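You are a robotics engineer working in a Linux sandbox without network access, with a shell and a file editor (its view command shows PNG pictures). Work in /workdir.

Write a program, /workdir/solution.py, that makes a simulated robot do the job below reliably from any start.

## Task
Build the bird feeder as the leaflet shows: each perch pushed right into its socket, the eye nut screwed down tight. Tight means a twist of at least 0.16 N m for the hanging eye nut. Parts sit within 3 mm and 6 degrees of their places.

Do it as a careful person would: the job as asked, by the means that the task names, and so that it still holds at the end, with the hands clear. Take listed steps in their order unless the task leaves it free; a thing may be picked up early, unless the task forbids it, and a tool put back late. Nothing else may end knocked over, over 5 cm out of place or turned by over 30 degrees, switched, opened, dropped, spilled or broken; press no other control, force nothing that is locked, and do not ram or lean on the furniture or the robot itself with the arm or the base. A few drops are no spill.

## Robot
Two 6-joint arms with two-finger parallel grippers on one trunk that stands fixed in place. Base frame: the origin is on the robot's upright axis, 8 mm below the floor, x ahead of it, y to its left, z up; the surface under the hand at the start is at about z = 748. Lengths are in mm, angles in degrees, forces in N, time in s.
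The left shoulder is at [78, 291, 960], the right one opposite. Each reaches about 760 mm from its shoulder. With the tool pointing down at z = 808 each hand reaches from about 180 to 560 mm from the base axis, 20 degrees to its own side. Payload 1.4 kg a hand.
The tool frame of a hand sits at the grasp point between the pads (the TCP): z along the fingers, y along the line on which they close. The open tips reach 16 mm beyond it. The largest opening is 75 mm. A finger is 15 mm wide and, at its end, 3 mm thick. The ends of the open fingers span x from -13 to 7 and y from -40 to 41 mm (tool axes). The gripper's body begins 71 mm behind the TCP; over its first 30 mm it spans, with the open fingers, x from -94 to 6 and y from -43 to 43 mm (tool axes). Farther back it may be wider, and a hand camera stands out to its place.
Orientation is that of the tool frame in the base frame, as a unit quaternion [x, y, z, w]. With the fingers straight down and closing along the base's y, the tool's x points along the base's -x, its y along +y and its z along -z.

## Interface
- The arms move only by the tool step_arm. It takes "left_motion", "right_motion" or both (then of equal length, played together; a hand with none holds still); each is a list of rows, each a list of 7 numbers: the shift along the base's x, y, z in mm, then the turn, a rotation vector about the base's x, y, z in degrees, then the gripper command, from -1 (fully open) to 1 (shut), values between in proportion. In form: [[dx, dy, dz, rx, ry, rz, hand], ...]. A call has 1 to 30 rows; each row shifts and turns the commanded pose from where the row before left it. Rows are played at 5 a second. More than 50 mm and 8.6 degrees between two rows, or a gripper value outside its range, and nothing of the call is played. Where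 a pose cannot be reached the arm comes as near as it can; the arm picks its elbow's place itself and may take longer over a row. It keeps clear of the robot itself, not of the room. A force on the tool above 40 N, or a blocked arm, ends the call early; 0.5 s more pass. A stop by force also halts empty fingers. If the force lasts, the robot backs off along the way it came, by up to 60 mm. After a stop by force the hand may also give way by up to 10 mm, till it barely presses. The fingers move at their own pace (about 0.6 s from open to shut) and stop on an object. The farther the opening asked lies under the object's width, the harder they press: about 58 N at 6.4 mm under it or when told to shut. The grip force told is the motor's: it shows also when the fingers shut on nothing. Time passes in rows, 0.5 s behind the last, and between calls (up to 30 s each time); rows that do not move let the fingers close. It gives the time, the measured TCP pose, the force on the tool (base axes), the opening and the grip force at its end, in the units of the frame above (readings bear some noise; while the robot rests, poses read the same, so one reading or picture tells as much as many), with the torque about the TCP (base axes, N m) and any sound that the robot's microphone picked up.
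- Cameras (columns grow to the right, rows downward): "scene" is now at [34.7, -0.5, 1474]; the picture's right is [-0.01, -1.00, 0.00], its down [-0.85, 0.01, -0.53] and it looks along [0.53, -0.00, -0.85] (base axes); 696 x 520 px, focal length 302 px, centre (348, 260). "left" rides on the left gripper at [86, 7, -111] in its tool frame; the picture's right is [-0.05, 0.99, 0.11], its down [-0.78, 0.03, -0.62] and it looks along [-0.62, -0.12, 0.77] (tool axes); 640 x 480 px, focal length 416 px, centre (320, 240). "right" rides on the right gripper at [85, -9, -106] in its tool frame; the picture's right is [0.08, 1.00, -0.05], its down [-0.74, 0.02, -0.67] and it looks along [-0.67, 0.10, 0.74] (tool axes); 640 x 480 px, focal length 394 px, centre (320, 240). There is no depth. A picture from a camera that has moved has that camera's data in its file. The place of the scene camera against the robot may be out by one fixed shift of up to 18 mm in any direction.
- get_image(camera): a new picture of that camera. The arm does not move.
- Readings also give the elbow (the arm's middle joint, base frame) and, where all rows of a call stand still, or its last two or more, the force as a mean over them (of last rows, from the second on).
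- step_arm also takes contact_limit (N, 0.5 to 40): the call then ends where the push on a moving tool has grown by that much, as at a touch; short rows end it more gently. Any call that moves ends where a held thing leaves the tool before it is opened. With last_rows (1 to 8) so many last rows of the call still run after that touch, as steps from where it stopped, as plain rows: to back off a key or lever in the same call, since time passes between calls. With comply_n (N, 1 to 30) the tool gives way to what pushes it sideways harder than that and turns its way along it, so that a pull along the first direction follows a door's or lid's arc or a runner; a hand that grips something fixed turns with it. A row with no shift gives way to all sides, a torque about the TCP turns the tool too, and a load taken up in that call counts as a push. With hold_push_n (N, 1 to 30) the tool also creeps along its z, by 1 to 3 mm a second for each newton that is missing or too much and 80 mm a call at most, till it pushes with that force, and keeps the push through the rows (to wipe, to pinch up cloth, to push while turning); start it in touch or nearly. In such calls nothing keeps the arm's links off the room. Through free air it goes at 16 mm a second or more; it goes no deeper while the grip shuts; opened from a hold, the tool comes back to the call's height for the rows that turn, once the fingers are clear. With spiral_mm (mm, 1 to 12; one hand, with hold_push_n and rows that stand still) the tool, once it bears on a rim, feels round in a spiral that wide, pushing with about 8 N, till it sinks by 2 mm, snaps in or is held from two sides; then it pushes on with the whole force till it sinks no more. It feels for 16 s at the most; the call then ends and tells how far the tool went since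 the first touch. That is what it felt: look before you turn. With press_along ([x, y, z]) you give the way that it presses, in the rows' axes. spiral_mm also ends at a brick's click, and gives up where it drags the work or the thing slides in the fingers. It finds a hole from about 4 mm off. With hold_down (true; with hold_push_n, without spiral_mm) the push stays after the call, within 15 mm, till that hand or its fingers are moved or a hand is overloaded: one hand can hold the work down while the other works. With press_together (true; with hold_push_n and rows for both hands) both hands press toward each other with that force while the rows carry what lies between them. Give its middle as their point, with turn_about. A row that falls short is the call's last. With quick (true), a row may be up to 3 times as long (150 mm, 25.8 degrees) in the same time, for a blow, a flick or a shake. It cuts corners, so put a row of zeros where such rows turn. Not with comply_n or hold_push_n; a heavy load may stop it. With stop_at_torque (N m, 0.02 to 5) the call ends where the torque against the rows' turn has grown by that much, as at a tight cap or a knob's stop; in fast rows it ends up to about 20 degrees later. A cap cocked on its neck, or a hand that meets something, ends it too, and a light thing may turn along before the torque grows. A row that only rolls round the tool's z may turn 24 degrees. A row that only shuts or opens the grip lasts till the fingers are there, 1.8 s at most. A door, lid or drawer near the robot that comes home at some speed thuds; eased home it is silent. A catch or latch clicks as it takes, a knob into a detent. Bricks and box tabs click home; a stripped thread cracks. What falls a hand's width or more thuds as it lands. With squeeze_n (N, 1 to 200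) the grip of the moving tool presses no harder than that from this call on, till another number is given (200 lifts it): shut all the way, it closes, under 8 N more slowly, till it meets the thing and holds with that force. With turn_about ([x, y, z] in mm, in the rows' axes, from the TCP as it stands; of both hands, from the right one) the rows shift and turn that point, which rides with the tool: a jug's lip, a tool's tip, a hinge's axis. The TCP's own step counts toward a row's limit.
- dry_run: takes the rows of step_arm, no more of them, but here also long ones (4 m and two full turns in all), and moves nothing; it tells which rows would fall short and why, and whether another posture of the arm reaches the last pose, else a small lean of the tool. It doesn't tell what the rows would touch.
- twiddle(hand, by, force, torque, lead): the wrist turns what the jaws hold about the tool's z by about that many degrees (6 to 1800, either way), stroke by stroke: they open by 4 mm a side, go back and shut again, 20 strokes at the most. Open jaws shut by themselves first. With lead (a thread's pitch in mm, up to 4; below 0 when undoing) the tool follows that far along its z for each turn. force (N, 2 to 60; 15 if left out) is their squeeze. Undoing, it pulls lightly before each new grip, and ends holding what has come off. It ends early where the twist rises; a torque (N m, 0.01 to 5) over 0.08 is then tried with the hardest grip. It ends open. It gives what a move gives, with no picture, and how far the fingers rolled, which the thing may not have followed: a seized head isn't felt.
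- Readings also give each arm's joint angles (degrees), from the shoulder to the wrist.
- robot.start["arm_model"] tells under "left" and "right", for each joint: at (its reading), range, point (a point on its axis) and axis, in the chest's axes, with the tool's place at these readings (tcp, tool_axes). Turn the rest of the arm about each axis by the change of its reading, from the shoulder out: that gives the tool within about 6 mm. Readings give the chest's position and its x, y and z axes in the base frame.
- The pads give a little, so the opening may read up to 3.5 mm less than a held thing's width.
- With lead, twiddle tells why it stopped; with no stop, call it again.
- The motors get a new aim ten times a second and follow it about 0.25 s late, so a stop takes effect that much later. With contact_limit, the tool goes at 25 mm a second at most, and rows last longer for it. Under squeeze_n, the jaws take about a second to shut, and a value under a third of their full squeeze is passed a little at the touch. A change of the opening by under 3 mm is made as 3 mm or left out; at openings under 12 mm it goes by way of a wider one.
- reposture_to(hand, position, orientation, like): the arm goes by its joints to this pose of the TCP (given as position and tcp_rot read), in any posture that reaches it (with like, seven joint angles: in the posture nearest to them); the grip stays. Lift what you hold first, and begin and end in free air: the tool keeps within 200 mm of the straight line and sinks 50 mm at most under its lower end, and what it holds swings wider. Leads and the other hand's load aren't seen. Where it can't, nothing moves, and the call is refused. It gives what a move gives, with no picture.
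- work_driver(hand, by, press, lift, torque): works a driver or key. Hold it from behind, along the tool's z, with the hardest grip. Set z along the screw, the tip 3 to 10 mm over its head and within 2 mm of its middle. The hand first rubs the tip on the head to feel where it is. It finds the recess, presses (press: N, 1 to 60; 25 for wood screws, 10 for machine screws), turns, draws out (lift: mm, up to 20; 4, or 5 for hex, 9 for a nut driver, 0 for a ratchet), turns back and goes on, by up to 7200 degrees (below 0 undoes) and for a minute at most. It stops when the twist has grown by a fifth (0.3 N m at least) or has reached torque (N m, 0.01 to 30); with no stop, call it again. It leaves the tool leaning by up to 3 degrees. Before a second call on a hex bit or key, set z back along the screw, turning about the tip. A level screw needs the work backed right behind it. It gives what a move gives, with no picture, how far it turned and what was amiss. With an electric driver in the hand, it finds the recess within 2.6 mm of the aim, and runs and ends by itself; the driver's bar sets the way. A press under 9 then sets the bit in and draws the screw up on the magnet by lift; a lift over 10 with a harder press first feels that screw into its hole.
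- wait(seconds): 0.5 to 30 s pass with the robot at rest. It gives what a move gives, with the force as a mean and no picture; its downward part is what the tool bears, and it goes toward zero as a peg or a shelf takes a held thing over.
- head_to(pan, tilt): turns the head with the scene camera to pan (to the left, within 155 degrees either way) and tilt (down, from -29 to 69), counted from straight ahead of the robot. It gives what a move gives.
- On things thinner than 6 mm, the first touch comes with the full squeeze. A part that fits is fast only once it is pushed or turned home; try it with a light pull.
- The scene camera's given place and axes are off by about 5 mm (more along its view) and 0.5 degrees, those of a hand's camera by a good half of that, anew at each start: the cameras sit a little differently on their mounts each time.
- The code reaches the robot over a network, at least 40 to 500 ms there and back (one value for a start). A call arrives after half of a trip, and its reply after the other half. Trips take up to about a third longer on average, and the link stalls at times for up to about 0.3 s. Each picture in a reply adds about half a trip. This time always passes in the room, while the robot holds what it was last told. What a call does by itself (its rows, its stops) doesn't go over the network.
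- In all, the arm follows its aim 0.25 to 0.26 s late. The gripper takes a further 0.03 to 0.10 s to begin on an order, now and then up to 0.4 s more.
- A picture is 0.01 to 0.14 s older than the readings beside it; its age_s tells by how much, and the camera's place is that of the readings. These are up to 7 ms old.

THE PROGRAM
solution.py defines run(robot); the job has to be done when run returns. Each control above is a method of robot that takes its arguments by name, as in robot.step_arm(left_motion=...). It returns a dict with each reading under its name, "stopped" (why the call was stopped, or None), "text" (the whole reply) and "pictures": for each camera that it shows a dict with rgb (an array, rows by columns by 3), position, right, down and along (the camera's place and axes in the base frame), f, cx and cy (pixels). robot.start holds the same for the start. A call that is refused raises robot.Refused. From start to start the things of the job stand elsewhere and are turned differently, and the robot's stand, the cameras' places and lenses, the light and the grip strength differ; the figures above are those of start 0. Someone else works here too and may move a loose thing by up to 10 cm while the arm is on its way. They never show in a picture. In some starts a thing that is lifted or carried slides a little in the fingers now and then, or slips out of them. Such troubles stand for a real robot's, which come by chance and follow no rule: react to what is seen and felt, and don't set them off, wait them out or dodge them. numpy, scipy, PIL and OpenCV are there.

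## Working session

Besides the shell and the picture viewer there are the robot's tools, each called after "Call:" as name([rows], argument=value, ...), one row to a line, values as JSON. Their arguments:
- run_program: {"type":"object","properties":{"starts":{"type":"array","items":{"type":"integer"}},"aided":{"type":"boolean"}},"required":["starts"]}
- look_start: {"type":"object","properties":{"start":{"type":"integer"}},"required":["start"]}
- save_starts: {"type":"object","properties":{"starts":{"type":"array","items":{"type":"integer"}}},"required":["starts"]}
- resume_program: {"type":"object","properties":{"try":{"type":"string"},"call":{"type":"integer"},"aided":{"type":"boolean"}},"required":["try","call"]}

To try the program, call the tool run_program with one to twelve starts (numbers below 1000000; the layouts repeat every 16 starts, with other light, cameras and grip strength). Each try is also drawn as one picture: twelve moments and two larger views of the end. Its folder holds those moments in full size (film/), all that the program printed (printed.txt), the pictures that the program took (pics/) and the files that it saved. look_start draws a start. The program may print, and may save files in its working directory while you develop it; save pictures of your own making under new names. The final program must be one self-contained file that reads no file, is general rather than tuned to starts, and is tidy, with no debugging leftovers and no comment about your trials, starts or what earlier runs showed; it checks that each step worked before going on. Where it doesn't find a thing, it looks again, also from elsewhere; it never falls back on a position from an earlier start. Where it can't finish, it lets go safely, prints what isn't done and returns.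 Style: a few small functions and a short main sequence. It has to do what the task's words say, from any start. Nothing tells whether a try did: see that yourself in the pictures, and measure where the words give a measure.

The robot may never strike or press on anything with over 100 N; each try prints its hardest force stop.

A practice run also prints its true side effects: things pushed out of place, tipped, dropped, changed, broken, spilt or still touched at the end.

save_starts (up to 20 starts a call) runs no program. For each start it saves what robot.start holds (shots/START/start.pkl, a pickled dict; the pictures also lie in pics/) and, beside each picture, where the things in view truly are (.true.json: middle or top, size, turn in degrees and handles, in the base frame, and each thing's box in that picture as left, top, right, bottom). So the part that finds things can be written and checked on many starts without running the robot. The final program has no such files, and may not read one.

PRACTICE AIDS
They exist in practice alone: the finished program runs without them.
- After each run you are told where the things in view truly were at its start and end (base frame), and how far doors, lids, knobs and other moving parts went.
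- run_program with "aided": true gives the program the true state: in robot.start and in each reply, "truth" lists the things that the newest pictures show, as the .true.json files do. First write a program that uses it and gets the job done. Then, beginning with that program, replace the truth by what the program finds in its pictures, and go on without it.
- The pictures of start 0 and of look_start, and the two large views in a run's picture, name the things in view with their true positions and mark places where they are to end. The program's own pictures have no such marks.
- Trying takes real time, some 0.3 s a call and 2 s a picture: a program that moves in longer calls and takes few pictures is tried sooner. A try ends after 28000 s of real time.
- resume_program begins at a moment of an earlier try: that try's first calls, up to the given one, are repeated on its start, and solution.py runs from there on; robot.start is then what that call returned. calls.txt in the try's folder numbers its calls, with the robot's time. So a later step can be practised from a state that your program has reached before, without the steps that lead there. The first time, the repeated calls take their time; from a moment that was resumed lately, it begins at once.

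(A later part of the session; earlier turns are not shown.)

```bash
cd /workdir && cat src/h_handling.py src/j_perch.py
```

```text
# ---------------------------------------------------------------- taking and placing parts

# Height of the fingertips, how deep the fingers reach past the part's axis, its width, and the jaws' opening around it.
GRIPS = {"base": (35, 11, 6, 30), "cone": (20.5, 11, 15, 35), "ring": (32, 15, 58, 75), "tube": (28, 15, 58, 75),
         "lid": (13.5, 10, 18, 38), "roof": (23, 11, 23, 43), "nut": (3.5, 8, 20, 62), "perch": (0, 6.5, 8, 19)}
# How much higher a part that lies far out can be taken with the very fingertips.
HEADROOM = {"cone": 8, "ring": 8, "tube": 11, "lid": 3.5, "roof": 5}
# How far the fingers lean from the part's z axis while it is built in.
PITCHES = {kind: (46, 52, 55, 58, 61, 64) for kind in SHAPES} | {
    "base": (58, 61, 64), "nut": (60, 68, 76), "perch": (16, 24, 32, 40)}
# The turns of a part that make no difference to its place.
TURNS = {kind: spin(Z, np.arange(0, 360, 10)) for kind in SHAPES} | {
    "ring": spin(Z, (0, 180)), "perch": (spin(X, np.arange(0, 360, 15))[:, None] @ spin(Z, (0, 180))).reshape(-1, 4, 4)}
IN_HAND = np.array([2.5, 2.5, 2.5, 4, 4, 4])
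NUDGE = np.array([1, 1, 0, 0, 0, 0])


def backed(tools, length):
    return tools @ slide(Z, -length)


def raised(tools, height):
    return slide(Z, height) @ tools


def poised(kind, tools):
    """The tool poses from which the last stretch to these grips begins."""
    if kind != "perch":
        return backed(tools, 22)
    return pose(14 * unit(Z - tools[..., 2:3, 1] * tools[..., :3, 1])) @ tools


def carrying(arm, place):
    """The tool pose at which the arm's load is at this place."""
    return place @ inv(arm.load.local())


def crossing(heading, pitch, height, depth):
    """Tool poses whose fingers cross a part's z axis at this height and end so deep behind it."""
    return slide(Z, height) @ aimed(heading, pitch) @ slide(Z, depth - 16)


def upright_grips(heading, pitch, height, depth):
    """Like crossing, for the height of the fingers' lowest corner."""
    return crossing(heading, pitch, height + depth * np.cos(pitch * RAD) + 5.5 * np.sin(pitch * RAD), depth)


def building_grips(world, kind):
    """Tool poses in a part's frame: a row for each of its turns, a column for each style of grip."""
    height, depth = GRIPS[kind][0] * world.scale, GRIPS[kind][1]
    offset, pitch = grid({"ring": np.arange(-90, 90, 10), "perch": (-16, -11, -5)}.get(kind, [0]), PITCHES[kind])
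    if kind == "perch":
        return TURNS[kind][:, None] @ slide(X, offset) @ crossing(0, pitch, height, depth)
    return TURNS[kind][:, None] @ (crossing if kind == "nut" else upright_grips)(offset, pitch, height, depth)


def carrying_grips(world, kind, stretched):
    """Tool poses in the frame of a part that is only to be shifted; stretched ones are less sure but reach farther."""
    if kind == "nut":
        heading, pitch = grid((-15, 0, 15, 75, 105, 165, 180, 195, 255, 285) if stretched else (90, 270), (0, 20, 35, 45, 50))
        middle = slide(Y, (-22 + 14 * abs(np.sin(heading * RAD))) * world.scale)
        return inv(lying(world, kind)) @ middle @ upright_grips(heading, pitch, 1, 8)
    if kind == "perch":
        return crossing(*grid((0, 180), (0, 20, 40)), 0, 7)
    height, depth = (GRIPS[kind][0] + HEADROOM.get(kind, 0), 6) if stretched else GRIPS[kind][:2]
    return upright_grips(*grid(np.arange(0, 360, 10), (0, 20, 40, 52, 58, 63, 67)), height * world.scale, depth)


def lying(world, kind):
    """The pose of a part that rests on the table at its origin."""
    return pose((0, 0, 13.9 * world.scale), 106 * X) if kind == "nut" else slide(Z, 4 * world.scale * (kind == "perch"))


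def scenery(world, *ignore):
    """Points on everything but the arms and the ignored parts."""
    return np.vstack([part.cloud() for part in world.parts if part not in ignore] + [world.fixtures])


def taking_ease(world, arm, part, place, grips):
    tools = place @ grips
    stages = [tools, poised(part.kind, tools), backed(tools, 70), raised(tools, 45)]
    return ease(world, arm, stages, scenery(world, part), GRIPS[part.kind][3])


def placing_poses(stages, grips):
    """The tool poses that take a part through its stages and then leave it."""
    return [stage @ grips for stage in stages] + [backed(stages[-1] @ grips, 70)]


def wanted_grips(world, arm, kind, stages, points):
    """The grips with which an arm can take a part through these stages, and how easily."""
    grips = building_grips(world, kind)
    worth = ease(world, arm, placing_poses(stages, grips.reshape(-1, 4, 4)), points, GRIPS[kind][3])
    worth = worth.reshape(len(grips), -1).max(0)
    return grips[:, worth > 0].reshape(-1, 4, 4), np.tile(worth[worth > 0], len(grips))


def best_turn(world, arm, stages, grip, points):
    """The turn of the load with which it goes through its stages most easily."""
    turns = TURNS[arm.load.kind]
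    return turns[ease(world, arm, placing_poses(stages, turns @ grip), points, GRIPS[arm.load.kind][3]).argmax()]


def best_grip(world, part, place, wanted):
    """Score, arm and grip for taking a part from a place. wanted gives each arm's grips and their worth."""
    best = 0, None, None
    for arm, (grips, worth) in wanted.items():
        if len(grips):
            if part.kind == "perch" and origin(place)[2] < world.level + 9:
                grips = backed(grips, 5.6 / np.maximum(-(place @ grips)[:, 2, 2], 0.6))
            taking = taking_ease(world, arm, part, place, grips)
            score = np.minimum(taking, worth) + 0.1 * (taking + worth) * (np.minimum(taking, worth) > 0)
            if score.max() > best[0]:
                best = score.max(), arm, grips[score.argmax()]
    return best


def free_places(world, part, count):
    """Some poses in which the part could lie on the table, well away from everything else."""
    spots = box(np.arange(240, 700, 10), np.arange(-500, 501, 10), [0])
    radius = np.ptp(CLOUDS[part.kind], axis=0).max() / 2
    gaps = cKDTree(scenery(world, part)[:, :2]).query(spots[:, :2])[0] - radius
    spots = spots[(gaps > 22) & (((spots + Z) @ world.area.T).max(1) < -radius / 2)]
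    if not len(spots):
        return []
    yaws = np.outer(world.rng.uniform(0, 360, count), Z)
    return world.table.pose() @ pose(world.rng.choice(spots, count), yaws) @ lying(world, part.kind)


def clasp(world, arm, part, grip, squeeze):
    """Shuts the jaws on a part; grip is the tool's pose in the part's frame."""
    width, arm.grip = GRIPS[part.kind][2:]
    travel(world, arm, arm.solve(backed(part.pose() @ grip, 70))[0])
    if not look(world, arm)[part] and part in world.loose():
        world.lose(part)
        raise Trouble(f"the {part.kind} is not where it was")
    settle(world, arm, poised(part.kind, part.pose() @ grip), 3)
    look(world, arm, [part])
    reached = settle(world, arm, part.pose() @ grip) < 4.5
    if reached:
        on_table = apply(arm.pose(), FINGER[0].corners)[:, 2].min() < world.level + 3
        if on_table:
            bear(world, {arm: -2 * Z}, 2)
        set_jaws(world, arm, 0, squeeze_n=squeeze)
        if on_table:
            bear(world, {arm: 0}, 2)
    note("grip", part.kind, arm.opening, difference(part.pose() @ grip, arm.pose()))
    if not reached or arm.opening < width * world.scale - 4:
        let_go(world, arm, part.kind)
        part.loosen(5 * NUDGE)
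        raise Trouble(f"the jaws missed the {part.kind}")


def let_go(world, arm, kind):
    if arm.force.any():
        bear(world, {arm: 0})
    set_jaws(world, arm, GRIPS[kind][3])
    glide(world, arm, backed(arm.pose(), 70))


def grasp(world, arm, part, grip, lift=45):
    """Takes hold of a part and lifts it."""
    tool = part.pose() @ grip
    make_way(world, world.other(arm), body_cloud(arm, [tool, backed(tool, 70), raised(tool, 45)]))
    clasp(world, arm, part, grip, 40 if part.kind == "perch" else 25)
    part.put(arm, part.pose(), IN_HAND)
    arm.load = part
    if lift:
        glide(world, arm, raised(arm.pose(), lift))
    found = look(world, arm, [part])
    note("in hand", found[part], difference(part.pose(), arm.pose() @ part.nominal))


def centre_load(arm):
    """Tells the belief that the jaws keep the axis of their load in the plane midway between them."""
    local, axis = arm.load.local(), X if arm.load.kind == "perch" else Z
    points = np.outer(origin(inv(local)) @ axis + np.array([-30, 30]), axis)
    jacobian = np.zeros((2, len(arm.belief.mean)))
    jacobian[:, arm.load.index] = np.c_[[local[1, :3]] * 2, np.cross(points, local[1, :3]) * RAD]
    arm.belief.observe(jacobian, -apply(local, points)[:, 1], (1, 1))


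def release(world, arm, parent, place, spread):
    """Lets go of the load, which is then at about this place."""
    part, arm.load = arm.load, None
    part.put(parent, place, spread)
    let_go(world, arm, part.kind)


def set_down(world, arm, place):
    """Puts the load down at a place on the table."""
    make_way(world, world.other(arm), body_cloud(arm, [carrying(arm, place), backed(carrying(arm, place), 70)]))
    travel(world, arm, arm.solve(carrying(arm, raised(place, 45)))[0])
    look(world, arm)
    glide(world, arm, carrying(arm, raised(place, -2)), 5)
    release(world, arm, world.table, place, arm.load.resting(3))
    look(world, arm)


def relay(world, part, rating):
    """Carries a part to the place on the table that rating likes best."""
    for stretched in (False, True):
        grips = carrying_grips(world, part.kind, stretched)
        scores = {arm: taking_ease(world, arm, part, part.pose(), grips) for arm in world.arms}
        if np.max(list(scores.values())) > 0:
            break
    takers = {arm: (grips[score > 0], score[score > 0]) for arm, score in scores.items()}
    plans = []
    for place in free_places(world, part, 150):
        score, arm, grip = best_grip(world, part, place, takers)
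        if score > 0:
            plans.append((min(score + 5, rating(place)), arm, grip, place))
        if sum(plan[0] > 1 for plan in plans) > 8:
            break
    score, arm, grip, place = max(plans, key=lambda plan: plan[0], default=[0] * 4)
    if score <= 0:
        raise Trouble(f"there is no way to shift the {part.kind}")
    note("RELAY", part.kind, score, arm.name, origin(place), azimuth(place[:3, 0]), len(plans))
    grasp(world, arm, part, grip)
    set_down(world, arm, place)


def fetch(world, part, wanted):
    """Gets a part into a hand by one of the wanted grips, by way of another place if need be."""
    for _ in range(3):
        score, arm, grip = best_grip(world, part, part.pose(), wanted)
        if score > 0:
            note("FETCH", part.kind, score, arm.name, azimuth((part.pose() @ grip)[:3, 2]), np.arccos(-grip[2, 2]) / RAD)
            grasp(world, arm, part, grip)
            return arm, grip
        relay(world, part, lambda place: best_grip(world, part, place, wanted)[0])
    raise Trouble(f"the {part.kind} cannot be taken the right way")


def watch(world, arm):
    """Looks at the stack and the load with both hands. If the load isn't found, it has slid: it is sought more widely."""
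    views = [world.view(eye) for eye in (arm, world.other(arm))]
    for view in views:
        for part in world.stack:
            fit(view, part)
    for doubt in (0.2, 1, 2):
        arm.load.loosen(doubt * IN_HAND)
        centre_load(arm)
        if False not in [fit(view, arm.load) for view in (views[::-1] if arm.load.kind == "perch" else views)]:
            break


def line_up(world, arm, place, lead, way, tolerance):
    """Brings the load to 5 mm short of place(), until its lead point is seen to lie on the line along way."""
    for attempt in range(6):
        settle(world, arm, carrying(arm, slide(way, -5) @ place()), 1.3)
        watch(world, arm)
        miss = apply(place(), lead) - apply(arm.load.pose(), lead)
        note("line up", miss)
        if norm(np.cross(miss, way)) < tolerance * (1 + attempt / 4):
            break


def enter(world, arm, place, lead, way, tolerance):
    """Feels the load, lead point first, into an opening that it meets at place() on its way."""

    def depth():
        return (apply(arm.load.pose(), lead) - apply(place(), lead)) @ way

    for attempt in range(5):
        line_up(world, arm, place, lead, way, tolerance)
        settle(world, arm, carrying(arm, slide(way, 2.5) @ place()), tries=1)
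        note("thrust", depth())
        bear(world, {arm: 2 * way}, 3)
        for radius in (2, 4):
            note("pressed", depth())
            if depth() < 4:
                stir(world, arm, way, radius)
        bear(world, {arm: 0}, 2)
        note("entered", depth(), apply(arm.load.pose(), lead) - apply(place(), lead))
        if depth() > 3.3:
            watch(world, arm)
            if depth() > 2.5 and norm(np.cross(apply(arm.load.pose(), lead) - apply(place(), lead), way)) < 5:
                return
        glide(world, arm, slide(way, -6 - depth()) @ arm.pose(), 4)
        world.stack[0].loosen(NUDGE / 2)
        watch(world, arm)
    raise Trouble(f"the {arm.load.kind} does not go in")


# ---------------------------------------------------------------- the perches

PERCH_SEAT, PERCH_TRAVEL = 63.2, 19.8
HOLD_DOWN, FIRM_PUSH = 12, 12


def in_socket(world, ring, short=0):
    """The pose of a perch that points at the ring pose from its -x side and is so far short of its seat."""
    return ring @ pose(np.array([-PERCH_SEAT - short, 0, SOCKET_HEIGHT]) * world.scale)


def socket_stages(world, ring):
    return [raised(in_socket(world, ring, 40), 20), in_socket(world, ring, 30), in_socket(world, ring)]


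def best_hold(world, arm, ring, points):
    """Score and grip for holding a ring pose away from its -x side, but so that the camera still sees that side."""
    grips = building_grips(world, "ring")[1]
    grips = grips[abs(azimuth(grips[:, :3, 2])) < 145]
    scores = ease(world, arm, placing_poses([ring], grips), points, WIDE_OPEN)
    best = (np.minimum(scores, 6) * (100 - abs(abs(azimuth(grips[:, :3, 2])) - 132)) + scores).argmax()
    return scores[best], grips[best]


def plan_perch(world, ring, points):
    """Score, pushing arm, its wanted grips, the other's hold and all obstacles, for the -x socket of a ring pose."""
    plans = [(0, None, None, None, None)]
    for arm in world.arms:
        score, hold = best_hold(world, world.other(arm), ring, points)
        if score > 0:
            crowd = np.vstack([points, body_cloud(world.other(arm), [ring @ hold]), apply(ring, CLOUDS["ring"] * world.scale)])
            grips, worth = wanted_grips(world, arm, "perch", socket_stages(world, ring), crowd)
            plans.append((min(score, worth.max(initial=0)), arm, {arm: (grips, worth)}, hold, crowd))
    return max(plans, key=lambda plan: plan[0])


def line_ease(world, line, points):
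    """How easily all four perches can be pushed in if they lie along this line."""
    score = 99
    for seat, side in zip(*grid((SEATS[2], SEATS[4]), (0, 180))):
        if score > 0:
            score = min(score, plan_perch(world, on_rod(world, seat) @ spin(Z, line + side - world.line), points)[0])
    return score


def choose_line(world):
    """Settles along which line the perches will lie, and makes room for the hands if there is none."""
    lines = np.arange(0, 180, 10)
    for attempt in range(8):
        scores = np.array([line_ease(world, line, scenery(world, *world.loose("cone"))) for line in lines])
        world.line = lines[(scores * (4 + (np.roll(scores, 1) > 0) + (np.roll(scores, -1) > 0))).argmax()]
        note("LINE", world.line, scores.round().astype(int))
        if scores.max() > 2 / (1 + attempt):
            return
        make_room(world)
    raise Trouble("there is no room for the perches")


def make_room(world):
    """Drags the base to where both arms reach it, or else shifts the part that is nearest to it."""
    base = world.stack[0]
    here, shifts = origin(base.pose()) * (1, 1, 0), box(np.arange(-100, 101, 10), np.arange(-100, 101, 10), [0])
    gaps = cKDTree(scenery(world, *world.stack)[:, :2]).query(np.linspace(here + 0 * shifts, here + shifts, 6)[..., :2])[0]
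    ranges = np.max([norm((here + shifts - origin(arm.mount))[:, :2], axis=1) for arm in world.arms], 0)
    costs = np.maximum(ranges, 660) + 0.1 * norm(shifts, axis=1) + 9 * np.maximum(95 - gaps[1:].min(0), 0)
    costs += 9 * np.maximum(((here + shifts + Z) @ world.area.T).max(1), 0)
    if len(world.stack) == 1 and costs.min() < costs[len(costs) // 2] - 20:
        drag_base(world, shifts[costs.argmin()])
    else:
        nearest = min(world.loose(*KIT[:9]), key=lambda part: norm((part.cloud() - here)[:, :2], axis=1).min())
        relay(world, nearest, lambda place: norm((origin(place) - here)[:2]) / 20 - 12)


def drag_base(world, shift):
    base, grips = world.stack[0], building_grips(world, "base").reshape(-1, 4, 4)
    goal = pose(shift) @ base.pose()
    wanted = {arm: (grips, taking_ease(world, arm, base, goal, grips)) for arm in world.arms}
    score, arm, grip = best_grip(world, base, base.pose(), wanted)
    if score <= 0:
        raise Trouble("the base cannot be taken")
    note("DRAG", shift, score, arm.name)
    grasp(world, arm, base, grip, lift=0)
    tool = pose(shift) @ arm.pose()
    bear(world, {arm: 3 * unit(shift)}, 2)
    glide(world, arm, tool, pace=6)
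    bear(world, {arm: 0}, 2)
    note("dragged", difference(goal, base.pose()))
    release(world, arm, world.table, pose(np.r_[origin(base.pose())[:2], world.level]), base.resting(4))
    look(world, arm)


def claim(world, perch, mine, theirs):
    """High for a perch that is easy to take with my grips and hard to take with the other arm's."""
    own, other = (best_grip(world, perch, perch.pose(), wanted)[0] for wanted in (mine, theirs))
    return 3 * min(own, 3) + 0.2 * own - min(other, 5)


def fit_perch(world, side):
    """Pushes a perch into one socket of the uppermost ring, which the other hand holds against the push."""
    ring = world.stack[-1]

    def facing():
        return ring.pose() @ spin(Z, side)

    score, arm, wanted, hold, crowd = plan_perch(world, facing(), scenery(world, ring))
    if score <= 0:
        raise Trouble("there is no room to push a perch in")
    note("PERCH", side, score, arm.name)
    holder = world.other(arm)
    perch = max(world.loose("perch"), key=lambda perch: claim(world, perch, wanted, {holder: wanted[arm]}))
    grip = fetch(world, perch, wanted)[1]
    stages = socket_stages(world, facing())
    turn = best_turn(world, arm, stages, grip, crowd)
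    tools = placing_poses(stages, turn @ inv(perch.local()))
    make_way(world, holder, body_cloud(arm, tools))
    travel(world, arm, arm.solve(tools[0])[0])
    look(world, arm, world.stack)
    perch.loosen(IN_HAND)
    centre_load(arm)
    clasp(world, holder, ring, spin(Z, side) @ hold, 40)
    world.stack[0].loosen(NUDGE / 2)
    ring.loosen((0.5, 0.5, 0.2, 0.5, 0.5, 2))
    watch(world, arm)
    way, tip = facing()[:3, 0], turn[0, :3] * PERCH_HALF * world.scale
    glide(world, arm, carrying(arm, in_socket(world, facing(), PERCH_TRAVEL + 10) @ turn), 8)
    watch(world, arm)
    enter(world, arm, lambda: in_socket(world, facing(), PERCH_TRAVEL - 1) @ turn, tip, way, 1.2)
    bear(world, {arm: 2 * way, holder: -6 * Z - 3 * way}, 3)
    glide(world, arm, carrying(arm, in_socket(world, facing()) @ turn), 4)
    note("slid", origin(inv(in_socket(world, facing())) @ perch.pose()))
    bear(world, {arm: FIRM_PUSH * way, holder: -HOLD_DOWN * Z - FIRM_PUSH * way})
    note("pushed", origin(inv(in_socket(world, facing())) @ perch.pose()))
    bear(world, {arm: 0, holder: 0})
    note("relaxed", origin(inv(in_socket(world, facing())) @ perch.pose()))
    release(world, arm, ring, in_socket(world, facing()), (4, 0.3, 0.3, 0, 1, 1))
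    let_go(world, holder, "ring")
    world.stack[0].loosen(2 * NUDGE)
    ring.loosen((0.5, 0.5, 0.2, 0.5, 0.5, 3))
    found = look(world, holder, world.stack + [perch])[perch]
    look(world, arm, world.stack + [perch])
    short = -(inv(in_socket(world, facing())) @ perch.pose())[0, 3]
    note("PERCHED", found, short, azimuth(ring.pose()[:3, 0]))
    if not found or short > 2:
        raise Trouble("a perch is not home")


def true_up(world):
    """Turns the upper ring until its perches lie over the lower ones."""
    lower, upper = world.stack[2], world.stack[4]
    for _ in range(4):
        error = wrap(azimuth(lower.pose()[:3, 0]) - azimuth(upper.pose()[:3, 0]), 180)
        note("TRUE UP", error)
        if abs(error) < 2:
            return
        grips = building_grips(world, "ring").reshape(-1, 4, 4)
        _, arm, grip = best_grip(world, upper, upper.pose(), {arm: (grips, 12) for arm in world.arms})
        make_way(world, world.other(arm), body_cloud(arm, placing_poses([upper.pose()], grip)))
        clasp(world, arm, upper, grip, 25)
        glide(world, arm, upper.pose() @ spin(Z, error) @ inv(upper.pose()) @ arm.pose())
        upper.put(world.stack[0], upper.pose() @ spin(Z, error), (0.6, 0.6, 0.5, 0.2, 0.2, 3))
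        lower.loosen((0, 0, 0, 0, 0, 2))
        let_go(world, arm, "ring")
        look(world, arm)
    raise Trouble("the perches are not in one line")
```

```bash
cd /workdir && cat src/l_detect.py src/m_survey.py src/z_main.py; echo ------; cat solution.py; echo -----; cat tmp/exp_full.py; echo -----; cat tools/aid.py; echo ----; cat ed.py; ls tools
```

```text
# ---------------------------------------------------------------- finding loose parts

# Weights on log RGB that give about 1 for a part against the table, the least that they give,
# and the range of the part's brightness against the table.
TINTS = {"base": ((-2, 2, 0), 0.4, -9, 0.1), "roof": ((-2, 2, 0), 0.4, -9, 0.1), "ring": ((-2, 2, 0), 0.4, -9, -0.25),
         "lid": ((1.6, -1.6, 0), 0.42, -9, 0), "cone": ((0.7, 1, -1.7), -0.1, -0.2, 9), "tube": ((-3, -0.4, 3), 0.3, -0.45, 9),
         "nut": ((1.2, 1, -2.2), 0.1, -9, 0.15), "perch": ((0, 0.7, 0.7), 0, -0.5, 9)}
ODDNESS = np.float32([(-6.6, 6.6, 0), (1.65, 1.65, -3.3), (0, 2.3, 0)])


def stances(world, kind):
    """The poses in which a part can rest on the table at its origin; the usual one comes first."""
    return lying(world, kind)[None]


def centroid(polygon):
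    moments = cv2.moments(polygon)
    return np.array([moments["m10"], moments["m01"]]) / (moments["m00"] + 1e-9)


def overlap(first, second):
    common = cv2.intersectConvexConvex(first, second)[0]
    return common / (cv2.contourArea(first) + cv2.contourArea(second) - common + 1e-9)


class Scan:
    """A view seen as patches that stand out from the table, whose grain is taken out of the picture."""

    def __init__(self, view):
        self.view, self.world, self.camera = view, view.world, view.camera.pose()
        self.plane = np.r_[np.c_[view.focal * np.eye(2), view.centre], [Z]] @ (inv(self.camera) @ self.world.table.pose())[:3, [0, 1, 3]]
        tones, free = np.log(cv2.GaussianBlur(view.rgb.astype(np.float32), (0, 0), 0.8) + 8), self.open_to_sight()
        spots = box(np.arange(200, 800, 7), np.arange(-600, 601, 7), [1])
        spots = spots[(spots @ self.world.area.T).max(1) < 40]
        spots = spots[sample(np.pad(np.float32(free[1:-1, 1:-1]), 1), self.pixels(spots[None]))[0] > 0.9]
        self.tones = None
        if len(spots) > 60:
            tones -= np.median(sample(tones, self.pixels(spots[None]))[0], 0)
            self.table = norm(np.diff(tones), axis=2) < 0.25
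            if self.world.grain is None:
                self.world.grain = self.grain(tones, spots)
            self.tones = tones - self.bare_table(tones, free & self.table & (tones[..., 1] > -0.35))
            self.oddness = np.sqrt(cv2.GaussianBlur(((self.tones @ ODDNESS.T) ** 2).sum(2), (0, 0), 0.8))

    def pixels(self, spots):
        image = spots @ self.plane.T
        return image[..., :2] / np.maximum(image[..., 2:], 1e-3)

    def grain(self, tones, spots):
        """The direction in which the table's colour changes least."""
        ways = spin(Z, np.arange(0, 180, 0.5))[:, None, :3, 0]
        ahead, behind = (sample(tones, self.pixels(spots + length * ways)) for length in (12, -12))
        return ways[np.minimum(norm(ahead - behind, axis=2), 0.15).mean(1).argmin(), 0]

    def bare_table(self, tones, bare):
        """The table's own colour at each pixel: the mean of the bare table along the grain."""
        layers = np.dstack([tones, bare]) * bare[..., None]
        total = sum(cv2.warpPerspective(layers, self.plane @ (np.eye(3) + np.outer(length * self.world.grain, Z)) @ inv(self.plane),
                                        bare.shape[::-1]) for length in np.r_[-75:-20:10, 25:80:10])
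        return total[..., :3] / (total[..., 3:] + 0.2)

    def silhouette(self, kind, place):
        cloud = CLOUDS[kind][CLOUDS[kind][:, 2] < (12 if kind == "base" else 99)] * self.world.scale
        return cv2.convexHull(self.view.project(apply(inv(self.camera) @ place, cloud)).clip(-3000, 3000).astype(np.float32))

    def filled(self, polygon, growth=0):
        mask = cv2.fillConvexPoly(np.zeros(self.view.rgb.shape[:2], np.uint8), np.rint(polygon).astype(np.int32), 1)
        return cv2.dilate(mask, np.ones((2 * growth + 1,) * 2, np.uint8)) > 0

    def open_to_sight(self, *ignore):
        """The pixels that neither the robot nor a known part covers."""
        covered = [self.filled(self.silhouette(part.kind, part.pose()), 1) for part in self.world.parts if part not in ignore]
        return np.isinf(self.view.robot_depth) & ~np.any(covered, 0)

    def likeness(self, kind):
        likeness = self.tones @ np.float32(TINTS[kind][0])
        if kind == "perch":
            size = int(12 * self.view.focal / (origin(self.camera)[2] - self.world.level)) | 1
            return cv2.morphologyEx(likeness, cv2.MORPH_TOPHAT, np.ones((size, size), np.uint8))
        return likeness

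    def presence(self, part):
        """How well a part stands out where it is believed to be; None if that can't be seen."""
        polygon = self.silhouette(part.kind, part.pose())
        inside, around = (self.filled(polygon, growth) & self.open_to_sight(part) for growth in (0, 7))
        if self.tones is None or inside.sum() < 0.7 * cv2.contourArea(polygon) + 5 or around.sum() < inside.sum() + 20:
            return None
        return max(np.clip(cue[inside], 0, 1).mean() - np.clip(np.median(cue[around & ~inside]), 0, 1)
                   for cue in (self.likeness(part.kind), self.oddness))

    def on_plane(self, pixel, height):
        ray = self.camera[:3, :3] @ np.r_[(pixel - self.view.centre) / self.view.focal, 1]
        return origin(self.camera) + ray * (self.world.level + height - origin(self.camera)[2]) / min(ray[2], -1e-3)

    def patches(self, kind):
        """The outlines and the strength of patches that have about a part's colour and size and lie on the table."""
        likeness, free, (_, least, darkest, brightest) = self.likeness(kind), self.open_to_sight(), TINTS[kind]
        for mask in [cue > level for cue in (likeness, self.oddness) for level in (0.25, 0.37, 0.55, 0.8, 1.1)]:
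            for contour in cv2.findContours(np.uint8(mask & free), cv2.RETR_LIST, cv2.CHAIN_APPROX_SIMPLE)[0]:
                if cv2.contourArea(contour, oriented=True) > -12:
                    continue
                polygon = cv2.convexHull(np.float32(contour + [(0.5, 0), (-0.5, 0), (0, 0.5), (0, -0.5)]).reshape(-1, 2))
                spot = self.on_plane(centroid(polygon), 15)
                expected = self.silhouette(kind, pose(spot - 15 * Z) @ lying(self.world, kind))
                if 180 < spot[0] < 900 and abs(spot[1]) < 700 and 0.35 < cv2.contourArea(polygon) / (cv2.contourArea(expected) + 1) < 2.2:
                    inside, around = self.filled(polygon), self.filled(polygon, 6) & ~self.filled(polygon, 2)
                    strength = min(likeness[inside].mean(), 1)
                    if strength > least and darkest < np.median(self.tones[inside, 1]) < brightest and self.table[around].mean() > 0.4:
                        yield polygon, strength

    def candidates(self, kind):
        """For each patch, the pose in which a part covers it best, with a score. The best come first."""
        found = []
        for polygon, strength in self.patches(kind):
            for stance in stances(self.world, kind):
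                lift = 11.7 * (kind == "perch" and strength > 0.5)
                height = apply(stance, CLOUDS[kind])[:, 2].clip(0, 58).mean() + lift
                spot = self.on_plane(centroid(polygon), height)
                for yaw in {"ring": range(0, 180, 10), "perch": range(0, 180, 5), "nut": range(0, 360, 15)}.get(kind, [0]):
                    place = pose(spot + (lift - height) * Z, yaw * Z) @ stance
                    place = pose(spot - self.on_plane(centroid(self.silhouette(kind, place)), height)) @ place
                    found.append((overlap(polygon, self.silhouette(kind, place)) + (0.5 if kind == "perch" else 0.3) * strength, place))
        best = []
        for score, place in sorted(found, key=lambda entry: -entry[0]):
            if score > 0.7 and len(best) < 6 and all(norm(origin(place) - origin(other)) > 15 for _, other in best):
                best.append((score, place))
        return best


def detect(view, part):
    """Searches a picture for a missing part. It is taken to be at the best patch, if its edges fit there."""
    world, scan, trials = view.world, Scan(view), []
    before = world.belief.state()
    for score, place in scan.candidates(part.kind) if scan.tones is not None else []:
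        part.put(world.table, place, part.resting(4))
        world.parts.append(part)
        trials.append((score + (fit(view, part) or 0), part.nominal, world.belief.state()))
        trace_trial(view, part, score, trials[-1][0] - score)
        world.parts.remove(part)
        world.belief.restore(before)
    score, part.nominal, state = max(trials, key=lambda trial: trial[0], default=(0, part.nominal, None))
    if score > 1.6:
        world.belief.restore(state)
        part.loosen(part.resting(4))
        world.missing.remove(part)
        world.parts.append(part)
        note("found", part.kind, score, origin(part.pose()))


# ---------------------------------------------------------------- looking round

LOOKOUTS = [(50, 220), (45, 370), (5, 370), (-28, 370), (-35, 220), (10, 220)]


def scan(world, arm):
    """Checks the known parts in a new picture and searches it for the missing ones."""
    view = world.view(arm)
    for part in list(world.parts):
        fit(view, part)
    for part in list(world.missing):
        detect(view, part)


def survey(world, thorough):
    """Looks with the head, then with the hands from above: everywhere, or until nothing is missing."""
    for arm in world.arms:
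        hover(world, arm)
    for pan in (28, -28, 0):
        world.call("head_to", pan=pan, tilt=56)
        scan(world, None)
    for arm in world.arms:
        for lookout in LOOKOUTS:
            if thorough or world.missing:
                hover(world, arm, *lookout)
                scan(world, arm)
        hover(world, arm)
    if world.missing:
        raise Trouble(f"a {world.missing[0].kind} is nowhere to be seen")


def map_room(world):
    """Takes the space among the parts as free table, and fences off what lies beyond it and the perches' rest."""
    centres = np.array([origin(part.pose())[:2] for part in world.parts], np.float32)
    world.area = ConvexHull(centres).equations
    frame = pose(world.level * Z, wrap(cv2.minAreaRect(centres)[2], 90) * Z)
    spread = apply(inv(frame), scenery(world)[:-len(world.fixtures)])
    (near, right, _), (far, left, _) = spread.min(0) - (0, 250, 0), spread.max(0) + (60, 250, 0)
    heights = np.arange(0, 241, 40)
    fence = np.vstack([box([far], np.arange(right, left, 30), heights), box(np.arange(near, far, 30), (right, left), heights)])
    perches = np.array([perch.pose() for perch in world.loose("perch")])
    yaws = azimuth(perches[:, :3, 0])
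    rest = pose(np.r_[origin(perches).mean(0)[:2], world.level], (yaws[0] + np.median(wrap(yaws - yaws[0], 180))) * Z)
    rails = box((-27.5, -23.5, 23.5, 27.5), np.arange(-78, 79, 4), [16]) * world.scale
    world.fixtures = np.vstack([PLATFORM, apply(frame, fence), apply(rest, rails)])
    world.stack = world.loose("base")
    note("ROOM", azimuth(frame[:3, 0]), world.scale, world.level)


# ---------------------------------------------------------------- the job

def put_aside(world, arm):
    """Takes the load off the rod, if it is on it, and puts it down at a free place."""
    part, top = arm.load, on_rod(world, ROD_TOP + 25)
    if norm((origin(part.pose()) - origin(top))[:2]) < 25:
        glide(world, arm, raised(arm.pose(), (origin(top) - origin(part.pose()))[2]))
    grips = {arm: (inv(part.local())[None], 12)}
    set_down(world, arm, max(free_places(world, part, 150), key=lambda place: best_grip(world, part, raised(place, 4), grips)[0]))


def recover(world):
    """Empties both hands and finds again whatever has gone astray."""
    bear(world, {arm: 0 for arm in world.arms})
    for arm in world.arms:
        if arm.load and arm.opening < 3:
            world.lose(arm.load)
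            arm.load = None
        if not arm.load and not arm.grip:
            set_jaws(world, arm, min(arm.opening + 20, WIDE_OPEN))
            glide(world, arm, backed(arm.pose(), 70))
    for arm in world.arms:
        if arm.load:
            put_aside(world, arm)
    survey(world, False)


def insist(world, step, *arguments):
    """Does one step of the job, and starts it afresh after a mishap."""
    for attempt in range(5):
        try:
            if attempt:
                recover(world)
            return step(world, *arguments)
        except Trouble as trouble:
            note("TROUBLE", trouble)
            last = trouble
    raise last


STEPS = [
    ("finding the parts", survey, True),
    ("mapping the table", map_room),
    ("making room round the base", choose_line),
    ("cone", stack, "cone"),
    ("lower ring", stack, "ring"),
    ("first perch", fit_perch, 0),
    ("second perch", fit_perch, 180),
    ("lower tube", stack, "tube"),
    ("upper ring", stack, "ring"),
    ("third perch", fit_perch, 0),
    ("fourth perch", fit_perch, 180),
    ("lining up the perches", true_up),
    ("upper tube", stack, "tube"),
    ("lid", stack, "lid"),
    ("roof", stack, "roof"),
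    ("eye nut", stack, "nut"),
    ("tightening the nut", screw_down),
]
------
import os; os.environ.setdefault("OMP_NUM_THREADS","1"); os.environ.setdefault("OPENBLAS_NUM_THREADS","1")
import sys; sys.dont_write_bytecode=True; sys.path.insert(0,'/workdir/tools')
def run(robot):
    import dev; S=dev.load(); ns=S.__dict__; ns['dev']=dev
    exec(compile(open('/workdir/exp.py').read(),'/workdir/exp.py','exec'),ns)
    try: ns['experiment'](dev.rig(S,robot))
    except Exception:
        import traceback; S.note(traceback.format_exc()); print(traceback.format_exc().splitlines()[-1])
-----
exec(open('/workdir/tools/aid.py').read())
def experiment(robot):
    w=World(robot)
    for name,step,*a in STEPS:
        note('STEP',name); insist(w,step,*a); dev.checkpoint(w,name.replace(' ','_'))
    for arm in w.arms: hover(w,arm)
    note('DONE')
-----
"""truth-based stand-in for the detector, and picture saving; exec'd into the library's namespace"""
import pickle as _pk
def truth_pose(w,t):
    k=dev.KIND[t['name']]; c=np.array(t['centre'],float); s=w.scale
    if k=='perch': return pose(c,(0,0,t['yaw']))
    if k=='nut': return pose(c,(0,0,t['yaw']))@spin(X,106)@slide(Z,-22*s)
    return pose([*c[:2],t['foot_top_z'][0]],(0,0,t['yaw']))
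def detect(view,part):
    w=view.world; th=w.robot.any.get('truth'); th=th['things'] if isinstance(th,dict) else th
    for t in th:
        if t['name'] in('feeder base','rain roof','tube lid','port ring') and not hasattr(w,'z0'): w.z0=t['foot_top_z'][0]
    for t in th:
        if dev.KIND.get(t['name'])!=part.kind: continue
        T=slide(Z,w.level-w.z0)@truth_pose(w,t)
        if any(p.kind==part.kind and norm(origin(p.pose())-origin(T))<22 for p in w.parts): continue
        if part.kind not in('nut','perch') and t['tilt']>5: note('TIPPED',t); continue
        part.put(w.table,T,part.resting(6)); w.missing.remove(part); w.parts.append(part); note('found',part.kind,origin(T))
        fit(view,part); return
_view=World.view
def _v(w,arm=None):
    v=_view(w,arm)
    if getattr(w,'keep',None):
        with open('survey.pkl','ab') as fh: _pk.dump((w.robot.n,arm.name if arm else 'scene',cv2.imencode('.png',v.rgb)[1]),fh)
    return v
World.view=_v
_survey=survey
def survey(w,thorough):
    w.keep=not hasattr(w.robot.r,'aims')
    try: _survey(w,thorough)
    finally: w.keep=False
STEPS[0]=(STEPS[0][0],survey,True)
----
def sub(f,a,b,n=1):
    f='/workdir/src/'+f if '/' not in f else f
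    s=open(f).read(); assert s.count(a)>=1,(f,a); open(f,'w').write(s.replace(a,b) if n==0 else s.replace(a,b,n))
def between(f,a,b,new):
    f='/workdir/src/'+f if '/' not in f else f
    s=open(f).read(); i=s.index(a); j=s.index(b,i) if b else len(s); open(f,'w').write(s[:i]+new+s[j:])
aid.py
ba.py
ba2.py
bench.py
boxpnp.py
common.py
dev.py
dz.py
ed.py
em.py
em2.py
em3.py
em4.py
far.py
fin.py
jd.py
jj.py
jl.py
kin.py
lag.py
lagfit.py
lib0.py
mall.sh
mock.py
mont.py
n.sh
ov.py
plot.py
refit.py
stiff.py
study.py
study2.py
t1.py
t2.py
tab.py
tr.py
vis.py
why.py
```

```bash
cd /workdir && cat tools/dev.py; cat tools/mall.sh; cat tools/n.sh; cat tools/why.py; cat tools/fin.py; cat tools/refit.py; ls runs | tail -30
```

```text
"""development loader: executes src/*.py into one module 'sol' (picklable)"""
import sys,glob,types,pickle,os
def source(upto='z'):
    return ''.join(open(f).read() for f in sorted(glob.glob('/workdir/src/[a-z]_*.py')) if os.path.basename(f)[0]<=upto)
def load():
    m=types.ModuleType('sol'); sys.modules['sol']=m; m.trace=m.trace_trial=lambda *a:None; m.note=lambda *a,**k:None
    for f in sorted(glob.glob('/workdir/src/[a-z]_*.py')): exec(compile(open(f).read(),f,'exec'),m.__dict__)
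    return m
KIND={'feeder base':'base','seed cone':'cone','port ring':'ring','seed tube':'tube','tube lid':'lid','rain roof':'roof','wooden perch':'perch','hanging eye nut':'nut'}
ORDER=['base','roof','ring','lid','cone','tube','nut','perch']
def things(start):
    import json; seen={}
    for c in('scene','left','right'):
        for t in json.load(open(f'/workdir/shots/{start}/pics/000_{c}.true.json'))['things']: seen[t['name'],tuple(t['centre'])]=t
    return list(seen.values())
def seed(S,w,th,noise=0,sig=3):
    import numpy as np
    base=[t for t in th if t['name']=='feeder base'][0]; s=base['size'][2]/247; z0=base['foot_top_z'][0]; dz=w.level-z0
    for k in ORDER:
        for t in th:
            if KIND.get(t['name'])!=k: continue
            c=np.array(t['centre'],float)+[*w.rng.normal(size=2)*noise,dz]; sp=[sig,sig,.05,.02,.02,0]
            T=S.pose([*c[:2],w.level],(0,0,t['yaw']))
            if k=='ring': sp[5]=5
            if k=='perch': T=S.pose(c,(0,0,t['yaw'])); sp=[sig,sig,1.5,0,.5,4]
            if k=='nut': T=S.pose(c,(0,0,t['yaw']))@S.spin(S.X,106)@S.slide(S.Z,-22*s); sp=[sig,1,sig,3,6,3]
            w.parts.append(S.Part(w,k,T,sp))
def overlay(S,view,part,rows,im=None,k=2):
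    import cv2,numpy as np
    if im is None:
        im=view.rgb.copy(); e=cv2.morphologyEx(np.isfinite(view.robot_depth).astype(np.uint8),cv2.MORPH_GRADIENT,np.ones((2,2),np.uint8)); im[e>0]=(255,128,0)
        im=cv2.resize(im,None,fx=k,fy=k,interpolation=cv2.INTER_CUBIC)
    if part is not None and len(rows):
        px,n,_=view.outline(part,rows); d,t=view.match(px,n,2)
        for u,a,b in zip(px,d,t): cv2.circle(im,tuple(np.rint((u+.5)*k-.5).astype(int)),1,(0,255,255) if abs(a)<1 and b>.3 else (255,0,255),-1)
    return im
def dots(view,px,ok,im=None,k=2):
    import cv2,numpy as np
    if im is None: im=overlay(None,view,None,[])
    for u,a in zip(px,ok): cv2.circle(im,tuple(np.rint((u+.5)*k-.5).astype(int)),1,(0,255,255) if a else (255,0,255),-1)
    return im
class Spy:
    """wraps the robot: numbers calls, logs replies"""
    def __init__(s,robot,n0=0): s.r=robot; s.start=robot.start; s.Refused=robot.Refused; s.n=n0; s.last=robot.start; s.t=0; s.truth={}
    def __getattr__(s,name):
        def f(**k):
            r=getattr(s.r,name)(**k); s.n+=1
            if 'left_position' in r: s.last=r; s.t=r.get('t',0)
            s.any=r
            with open('log.pkl','ab') as fh: pickle.dump((s.n,name,k,{a:(b if a!='pictures' else {c:{x:y for x,y in p.items() if x!='rgb'} for c,p in b.items()}) for a,b in r.items()}),fh)
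            return r
        return f
def rig(S,robot,draw=True):
    import numpy as np,cv2,time
    np.set_printoptions(suppress=True,linewidth=200,precision=2)
    spy=Spy(robot); t0=time.time()
    def note(*a):
        with open('notes.txt','a') as fh: print(f'[{spy.n} t{spy.t:.0f} w{time.time()-t0:.0f}]',*[round(float(x),2) if isinstance(x,(float,np.floating)) else x for x in a],file=fh)
    cur={}; note0=note
    def flush():
        for v,c in list(cur.items()):
            del cur[v]; note0(f'  look{v.n}',v.name,' '.join(c['txt']))
            if draw:
                im=None
                for part,(px,ok) in c['rows'].items(): im=dots(v,px,ok,im)
                if im is not None: cv2.imwrite(f'o{v.n:04d}.jpg',im[...,::-1],[1,85])
    def note(*a): flush(); note0(*a)
    def trace(view,part,rows,share,sur):
        c=cur.setdefault(view,dict(txt=[],rows={})); c['txt'].append(f'{part.kind}:{share:.2f}/{sur:.0f}'.replace(':0.',':.'))
        if draw: px,n,_=view.outline(part,rows); d,t=view.match(px,n,2); c['rows'][part]=px,(abs(d)<1)&(t>.3)
    view0=S.World.view
    def view(w,arm=None):
        v=view0(w,arm); v.n,v.name=spy.n,arm.name if arm else 'scene'
        if draw:
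            import zlib; w.robot=None
            with open('views.pkl','ab') as fh: pickle.dump((v.n,v.name,zlib.compress(pickle.dumps(w),1)),fh)
            w.robot=spy
        return v
    S.note,S.trace,S.World.view=note,trace,view
    return spy
def checkpoint(w,name,**extra):
    spy=w.robot; w.robot=None
    with open(f'ck_{name}.pkl','wb') as fh: pickle.dump((w,spy.n,extra),fh)
    w.robot=spy; sys.modules['sol'].note('CHECKPOINT',name,'call',spy.n)
def restore(spy,path):
    w,n,extra=pickle.load(open(path,'rb')); w.robot=spy; spy.n=n
    for a in w.arms:
        if not hasattr(a,'lag'): a.lag=sys.modules['sol'].Lag()
    return w,extra
def topdown(S,w,ghost=(),k=.45):
    """top view: x up, y left"""
    import cv2,numpy as np
    im=np.full((int(950*k),int(1500*k),3),255,np.uint8); f=lambda p:np.c_[(750-p[:,1])*k,(950-p[:,0])*k].astype(np.int32)
    for q in f(w.fixtures): cv2.circle(im,tuple(q),1,(150,150,150),-1)
    col=dict(base=(0,100,0),roof=(0,170,0),ring=(0,60,0),lid=(0,0,220),cone=(0,200,220),tube=(220,180,120),nut=(0,120,200),perch=(40,70,140))
    for p in w.parts: cv2.fillConvexPoly(im,cv2.convexHull(f(p.cloud())),col[p.kind])
    for a,q,c in [(a,a.joints,(0,0,0)) for a in w.arms]+[(a,q,(255,0,255)) for a,q in ghost]:
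        for h,fr in a.pieces(q,a.opening): cv2.polylines(im,[cv2.convexHull(f(S.apply(fr,h.corners)))],True,c,1)
    return im
#!/bin/bash
# runs the mock on the given starts and prints one line each
export OMP_NUM_THREADS=1 OPENBLAS_NUM_THREADS=1
cd /workdir; echo "$@" | tr ' ' '\n' | xargs -P2 -I{} sh -c 'python tools/mock.py {} > tmp/mock_{}.txt 2>&1'
for k in "$@"; do f=tmp/mock/$k/notes.txt
echo "$k: $(grep LINE $f | tail -1 | cut -d' ' -f5- | tr -s ' ') R:$(grep RELAY $f | cut -d' ' -f5 | tr '\n' ' ')$(grep -c DRAG $f) $(grep -E 'STEP|DONE' $f | tail -1) $(tail -1 tmp/mock_$k.txt | cut -c1-80)"; rm tmp/mock_$k.txt; done
#!/bin/bash
# n.sh run start from to [width] [exclude]: notes between two call numbers
awk -v a=$3 -v b=$4 '/^\[[0-9]+ t/{n=substr($1,2)+0; if(n>=a&&n<=b){$2="";$3="";print}}' /workdir/runs/$1_start$2/notes.txt | tr -s ' ' | grep -vE "${6:-zzzz}" | cut -c2-${5:-140}
import sys,os; sys.path.insert(0,'/workdir/tools'); import dev,mock,numpy as np,traceback,cv2,plot
ims=[]
for k in map(int,sys.argv[1:]):
    S,m=mock.setup(k); dev.checkpoint=lambda *a,**k:None
    exec(compile(open('/workdir/exp.py').read(),'/workdir/exp.py','exec'),S.__dict__); ghost=[]
    try: S.experiment(dev.rig(S,m,False))
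    except Exception as e:
        fr=[f for f,_ in traceback.walk_tb(e.__traceback__)]; print(k,e,[f.f_code.co_name for f in fr][2:]); L=fr[-1].f_locals; w=m.w
        if 'goal' in L:
            a=L['arm']; ghost=[(a,L['goal'])]; ends=np.array([a.joints,L['goal']]); print(ends,S.clearance(w,a,ends,S.obstacles(w,a)),a.opening)
        if 'takers' in L: print({a.name:len(g[0]) for a,g in L['takers'].items()},{a.name:s.max() for a,s in L['scores'].items()},len(L['plans']),S.origin(L['part'].pose()),S.azimuth(L['part'].pose()[:3,0]))
    im=dev.topdown(S,m.w,ghost); cv2.putText(im,str(k),(5,20),0,.7,(0,0,0)); ims.append(im)
plot.sheet(ims,min(len(ims),2 if len(ims)<5 else 3))
"""fin.py run: final true state of each try (aided runs)"""
import sys,glob; sys.path.insert(0,'/workdir/tools'); from tr import *
for d in sorted(glob.glob(f'/workdir/runs/{sys.argv[1]}*')):
    L=log(d); T=[truth(r) for n,c,k,r in L if len(truth(r))>8]
    if not T: continue
    th=T[-1]; b=[t for t in th if t['name']=='feeder base']
    if not b: continue
    b=b[0]; s=b['size'][2]/247; z0=b['foot_top_z'][0]; out=[]
    for t in sorted(th,key=lambda t:t['centre'][2]):
        if t['name']=='wooden perch':
            v=np.subtract(t['centre'],b['centre'])[:2]; r=np.hypot(*v)
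            if r<90: out.append('short %.1f z %.1f dz %.0f yaw %.0f'%(r-63.2*s,(t['centre'][2]-z0)/s,np.diff(t['foot_top_z'])[0],t['yaw']))
    print(d[-12:],'s %.3f'%s,' | '.join(out))
import sys,pickle,glob,cv2,os; sys.path.insert(0,'/workdir/tools'); from jj import *
np.set_printoptions(precision=2,suppress=True,linewidth=200)
def files(d): return [f for f in sorted(glob.glob(d+'/pics/*.png'),key=lambda f:int(os.path.basename(f).split('_')[0])) if '/000_' not in f]
def pictures(d):
    L=[(n,k['camera'],r['pictures'][k['camera']]) for n,c,k,r in log(d) if c=='get_image']
    return [(n,name,dict(p,file=f)) for (n,name,p),f in zip(L,files(d)[-len(L):])]
def viewof(w,name,p):
    p=dict(p,rgb=cv2.imread(p['file'])[...,::-1].copy())
    arm={a.name:a for a in w.arms}.get(name)
    if arm: arm.follow(S.camera_pose(p)@S.inv(arm.camera_mount))
    else: w.head.nominal=S.camera_pose(p)
    return S.View(w,p,arm.camera if arm else w.head)
def worlds(d):
    import zlib; V={}
    with open(d+'/views.pkl','rb') as f:
        while 1:
            try: n,name,z=pickle.load(f); V[n]=z
            except EOFError: return lambda n: pickle.loads(zlib.decompress(V[n]))
def notes(d):
    import re; return [(int(m[1]),m[2]) for l in open(d+'/notes.txt') for m in [re.match(r'\[(\d+) \S+ \S+ (.*)',l)] if m]
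027_start5
027_start6
027_start7
027_start8
027_start9
028_start3
029_start0
029_start15
029_start3
029_start9
030_start0
030_start3
031_start0
031_start3
032_start0
032_start15
032_start3
032_start9
033_start100
033_start101
033_start102
033_start103
033_start104
033_start105
033_start106
033_start107
033_start96
033_start97
033_start98
033_start99
```

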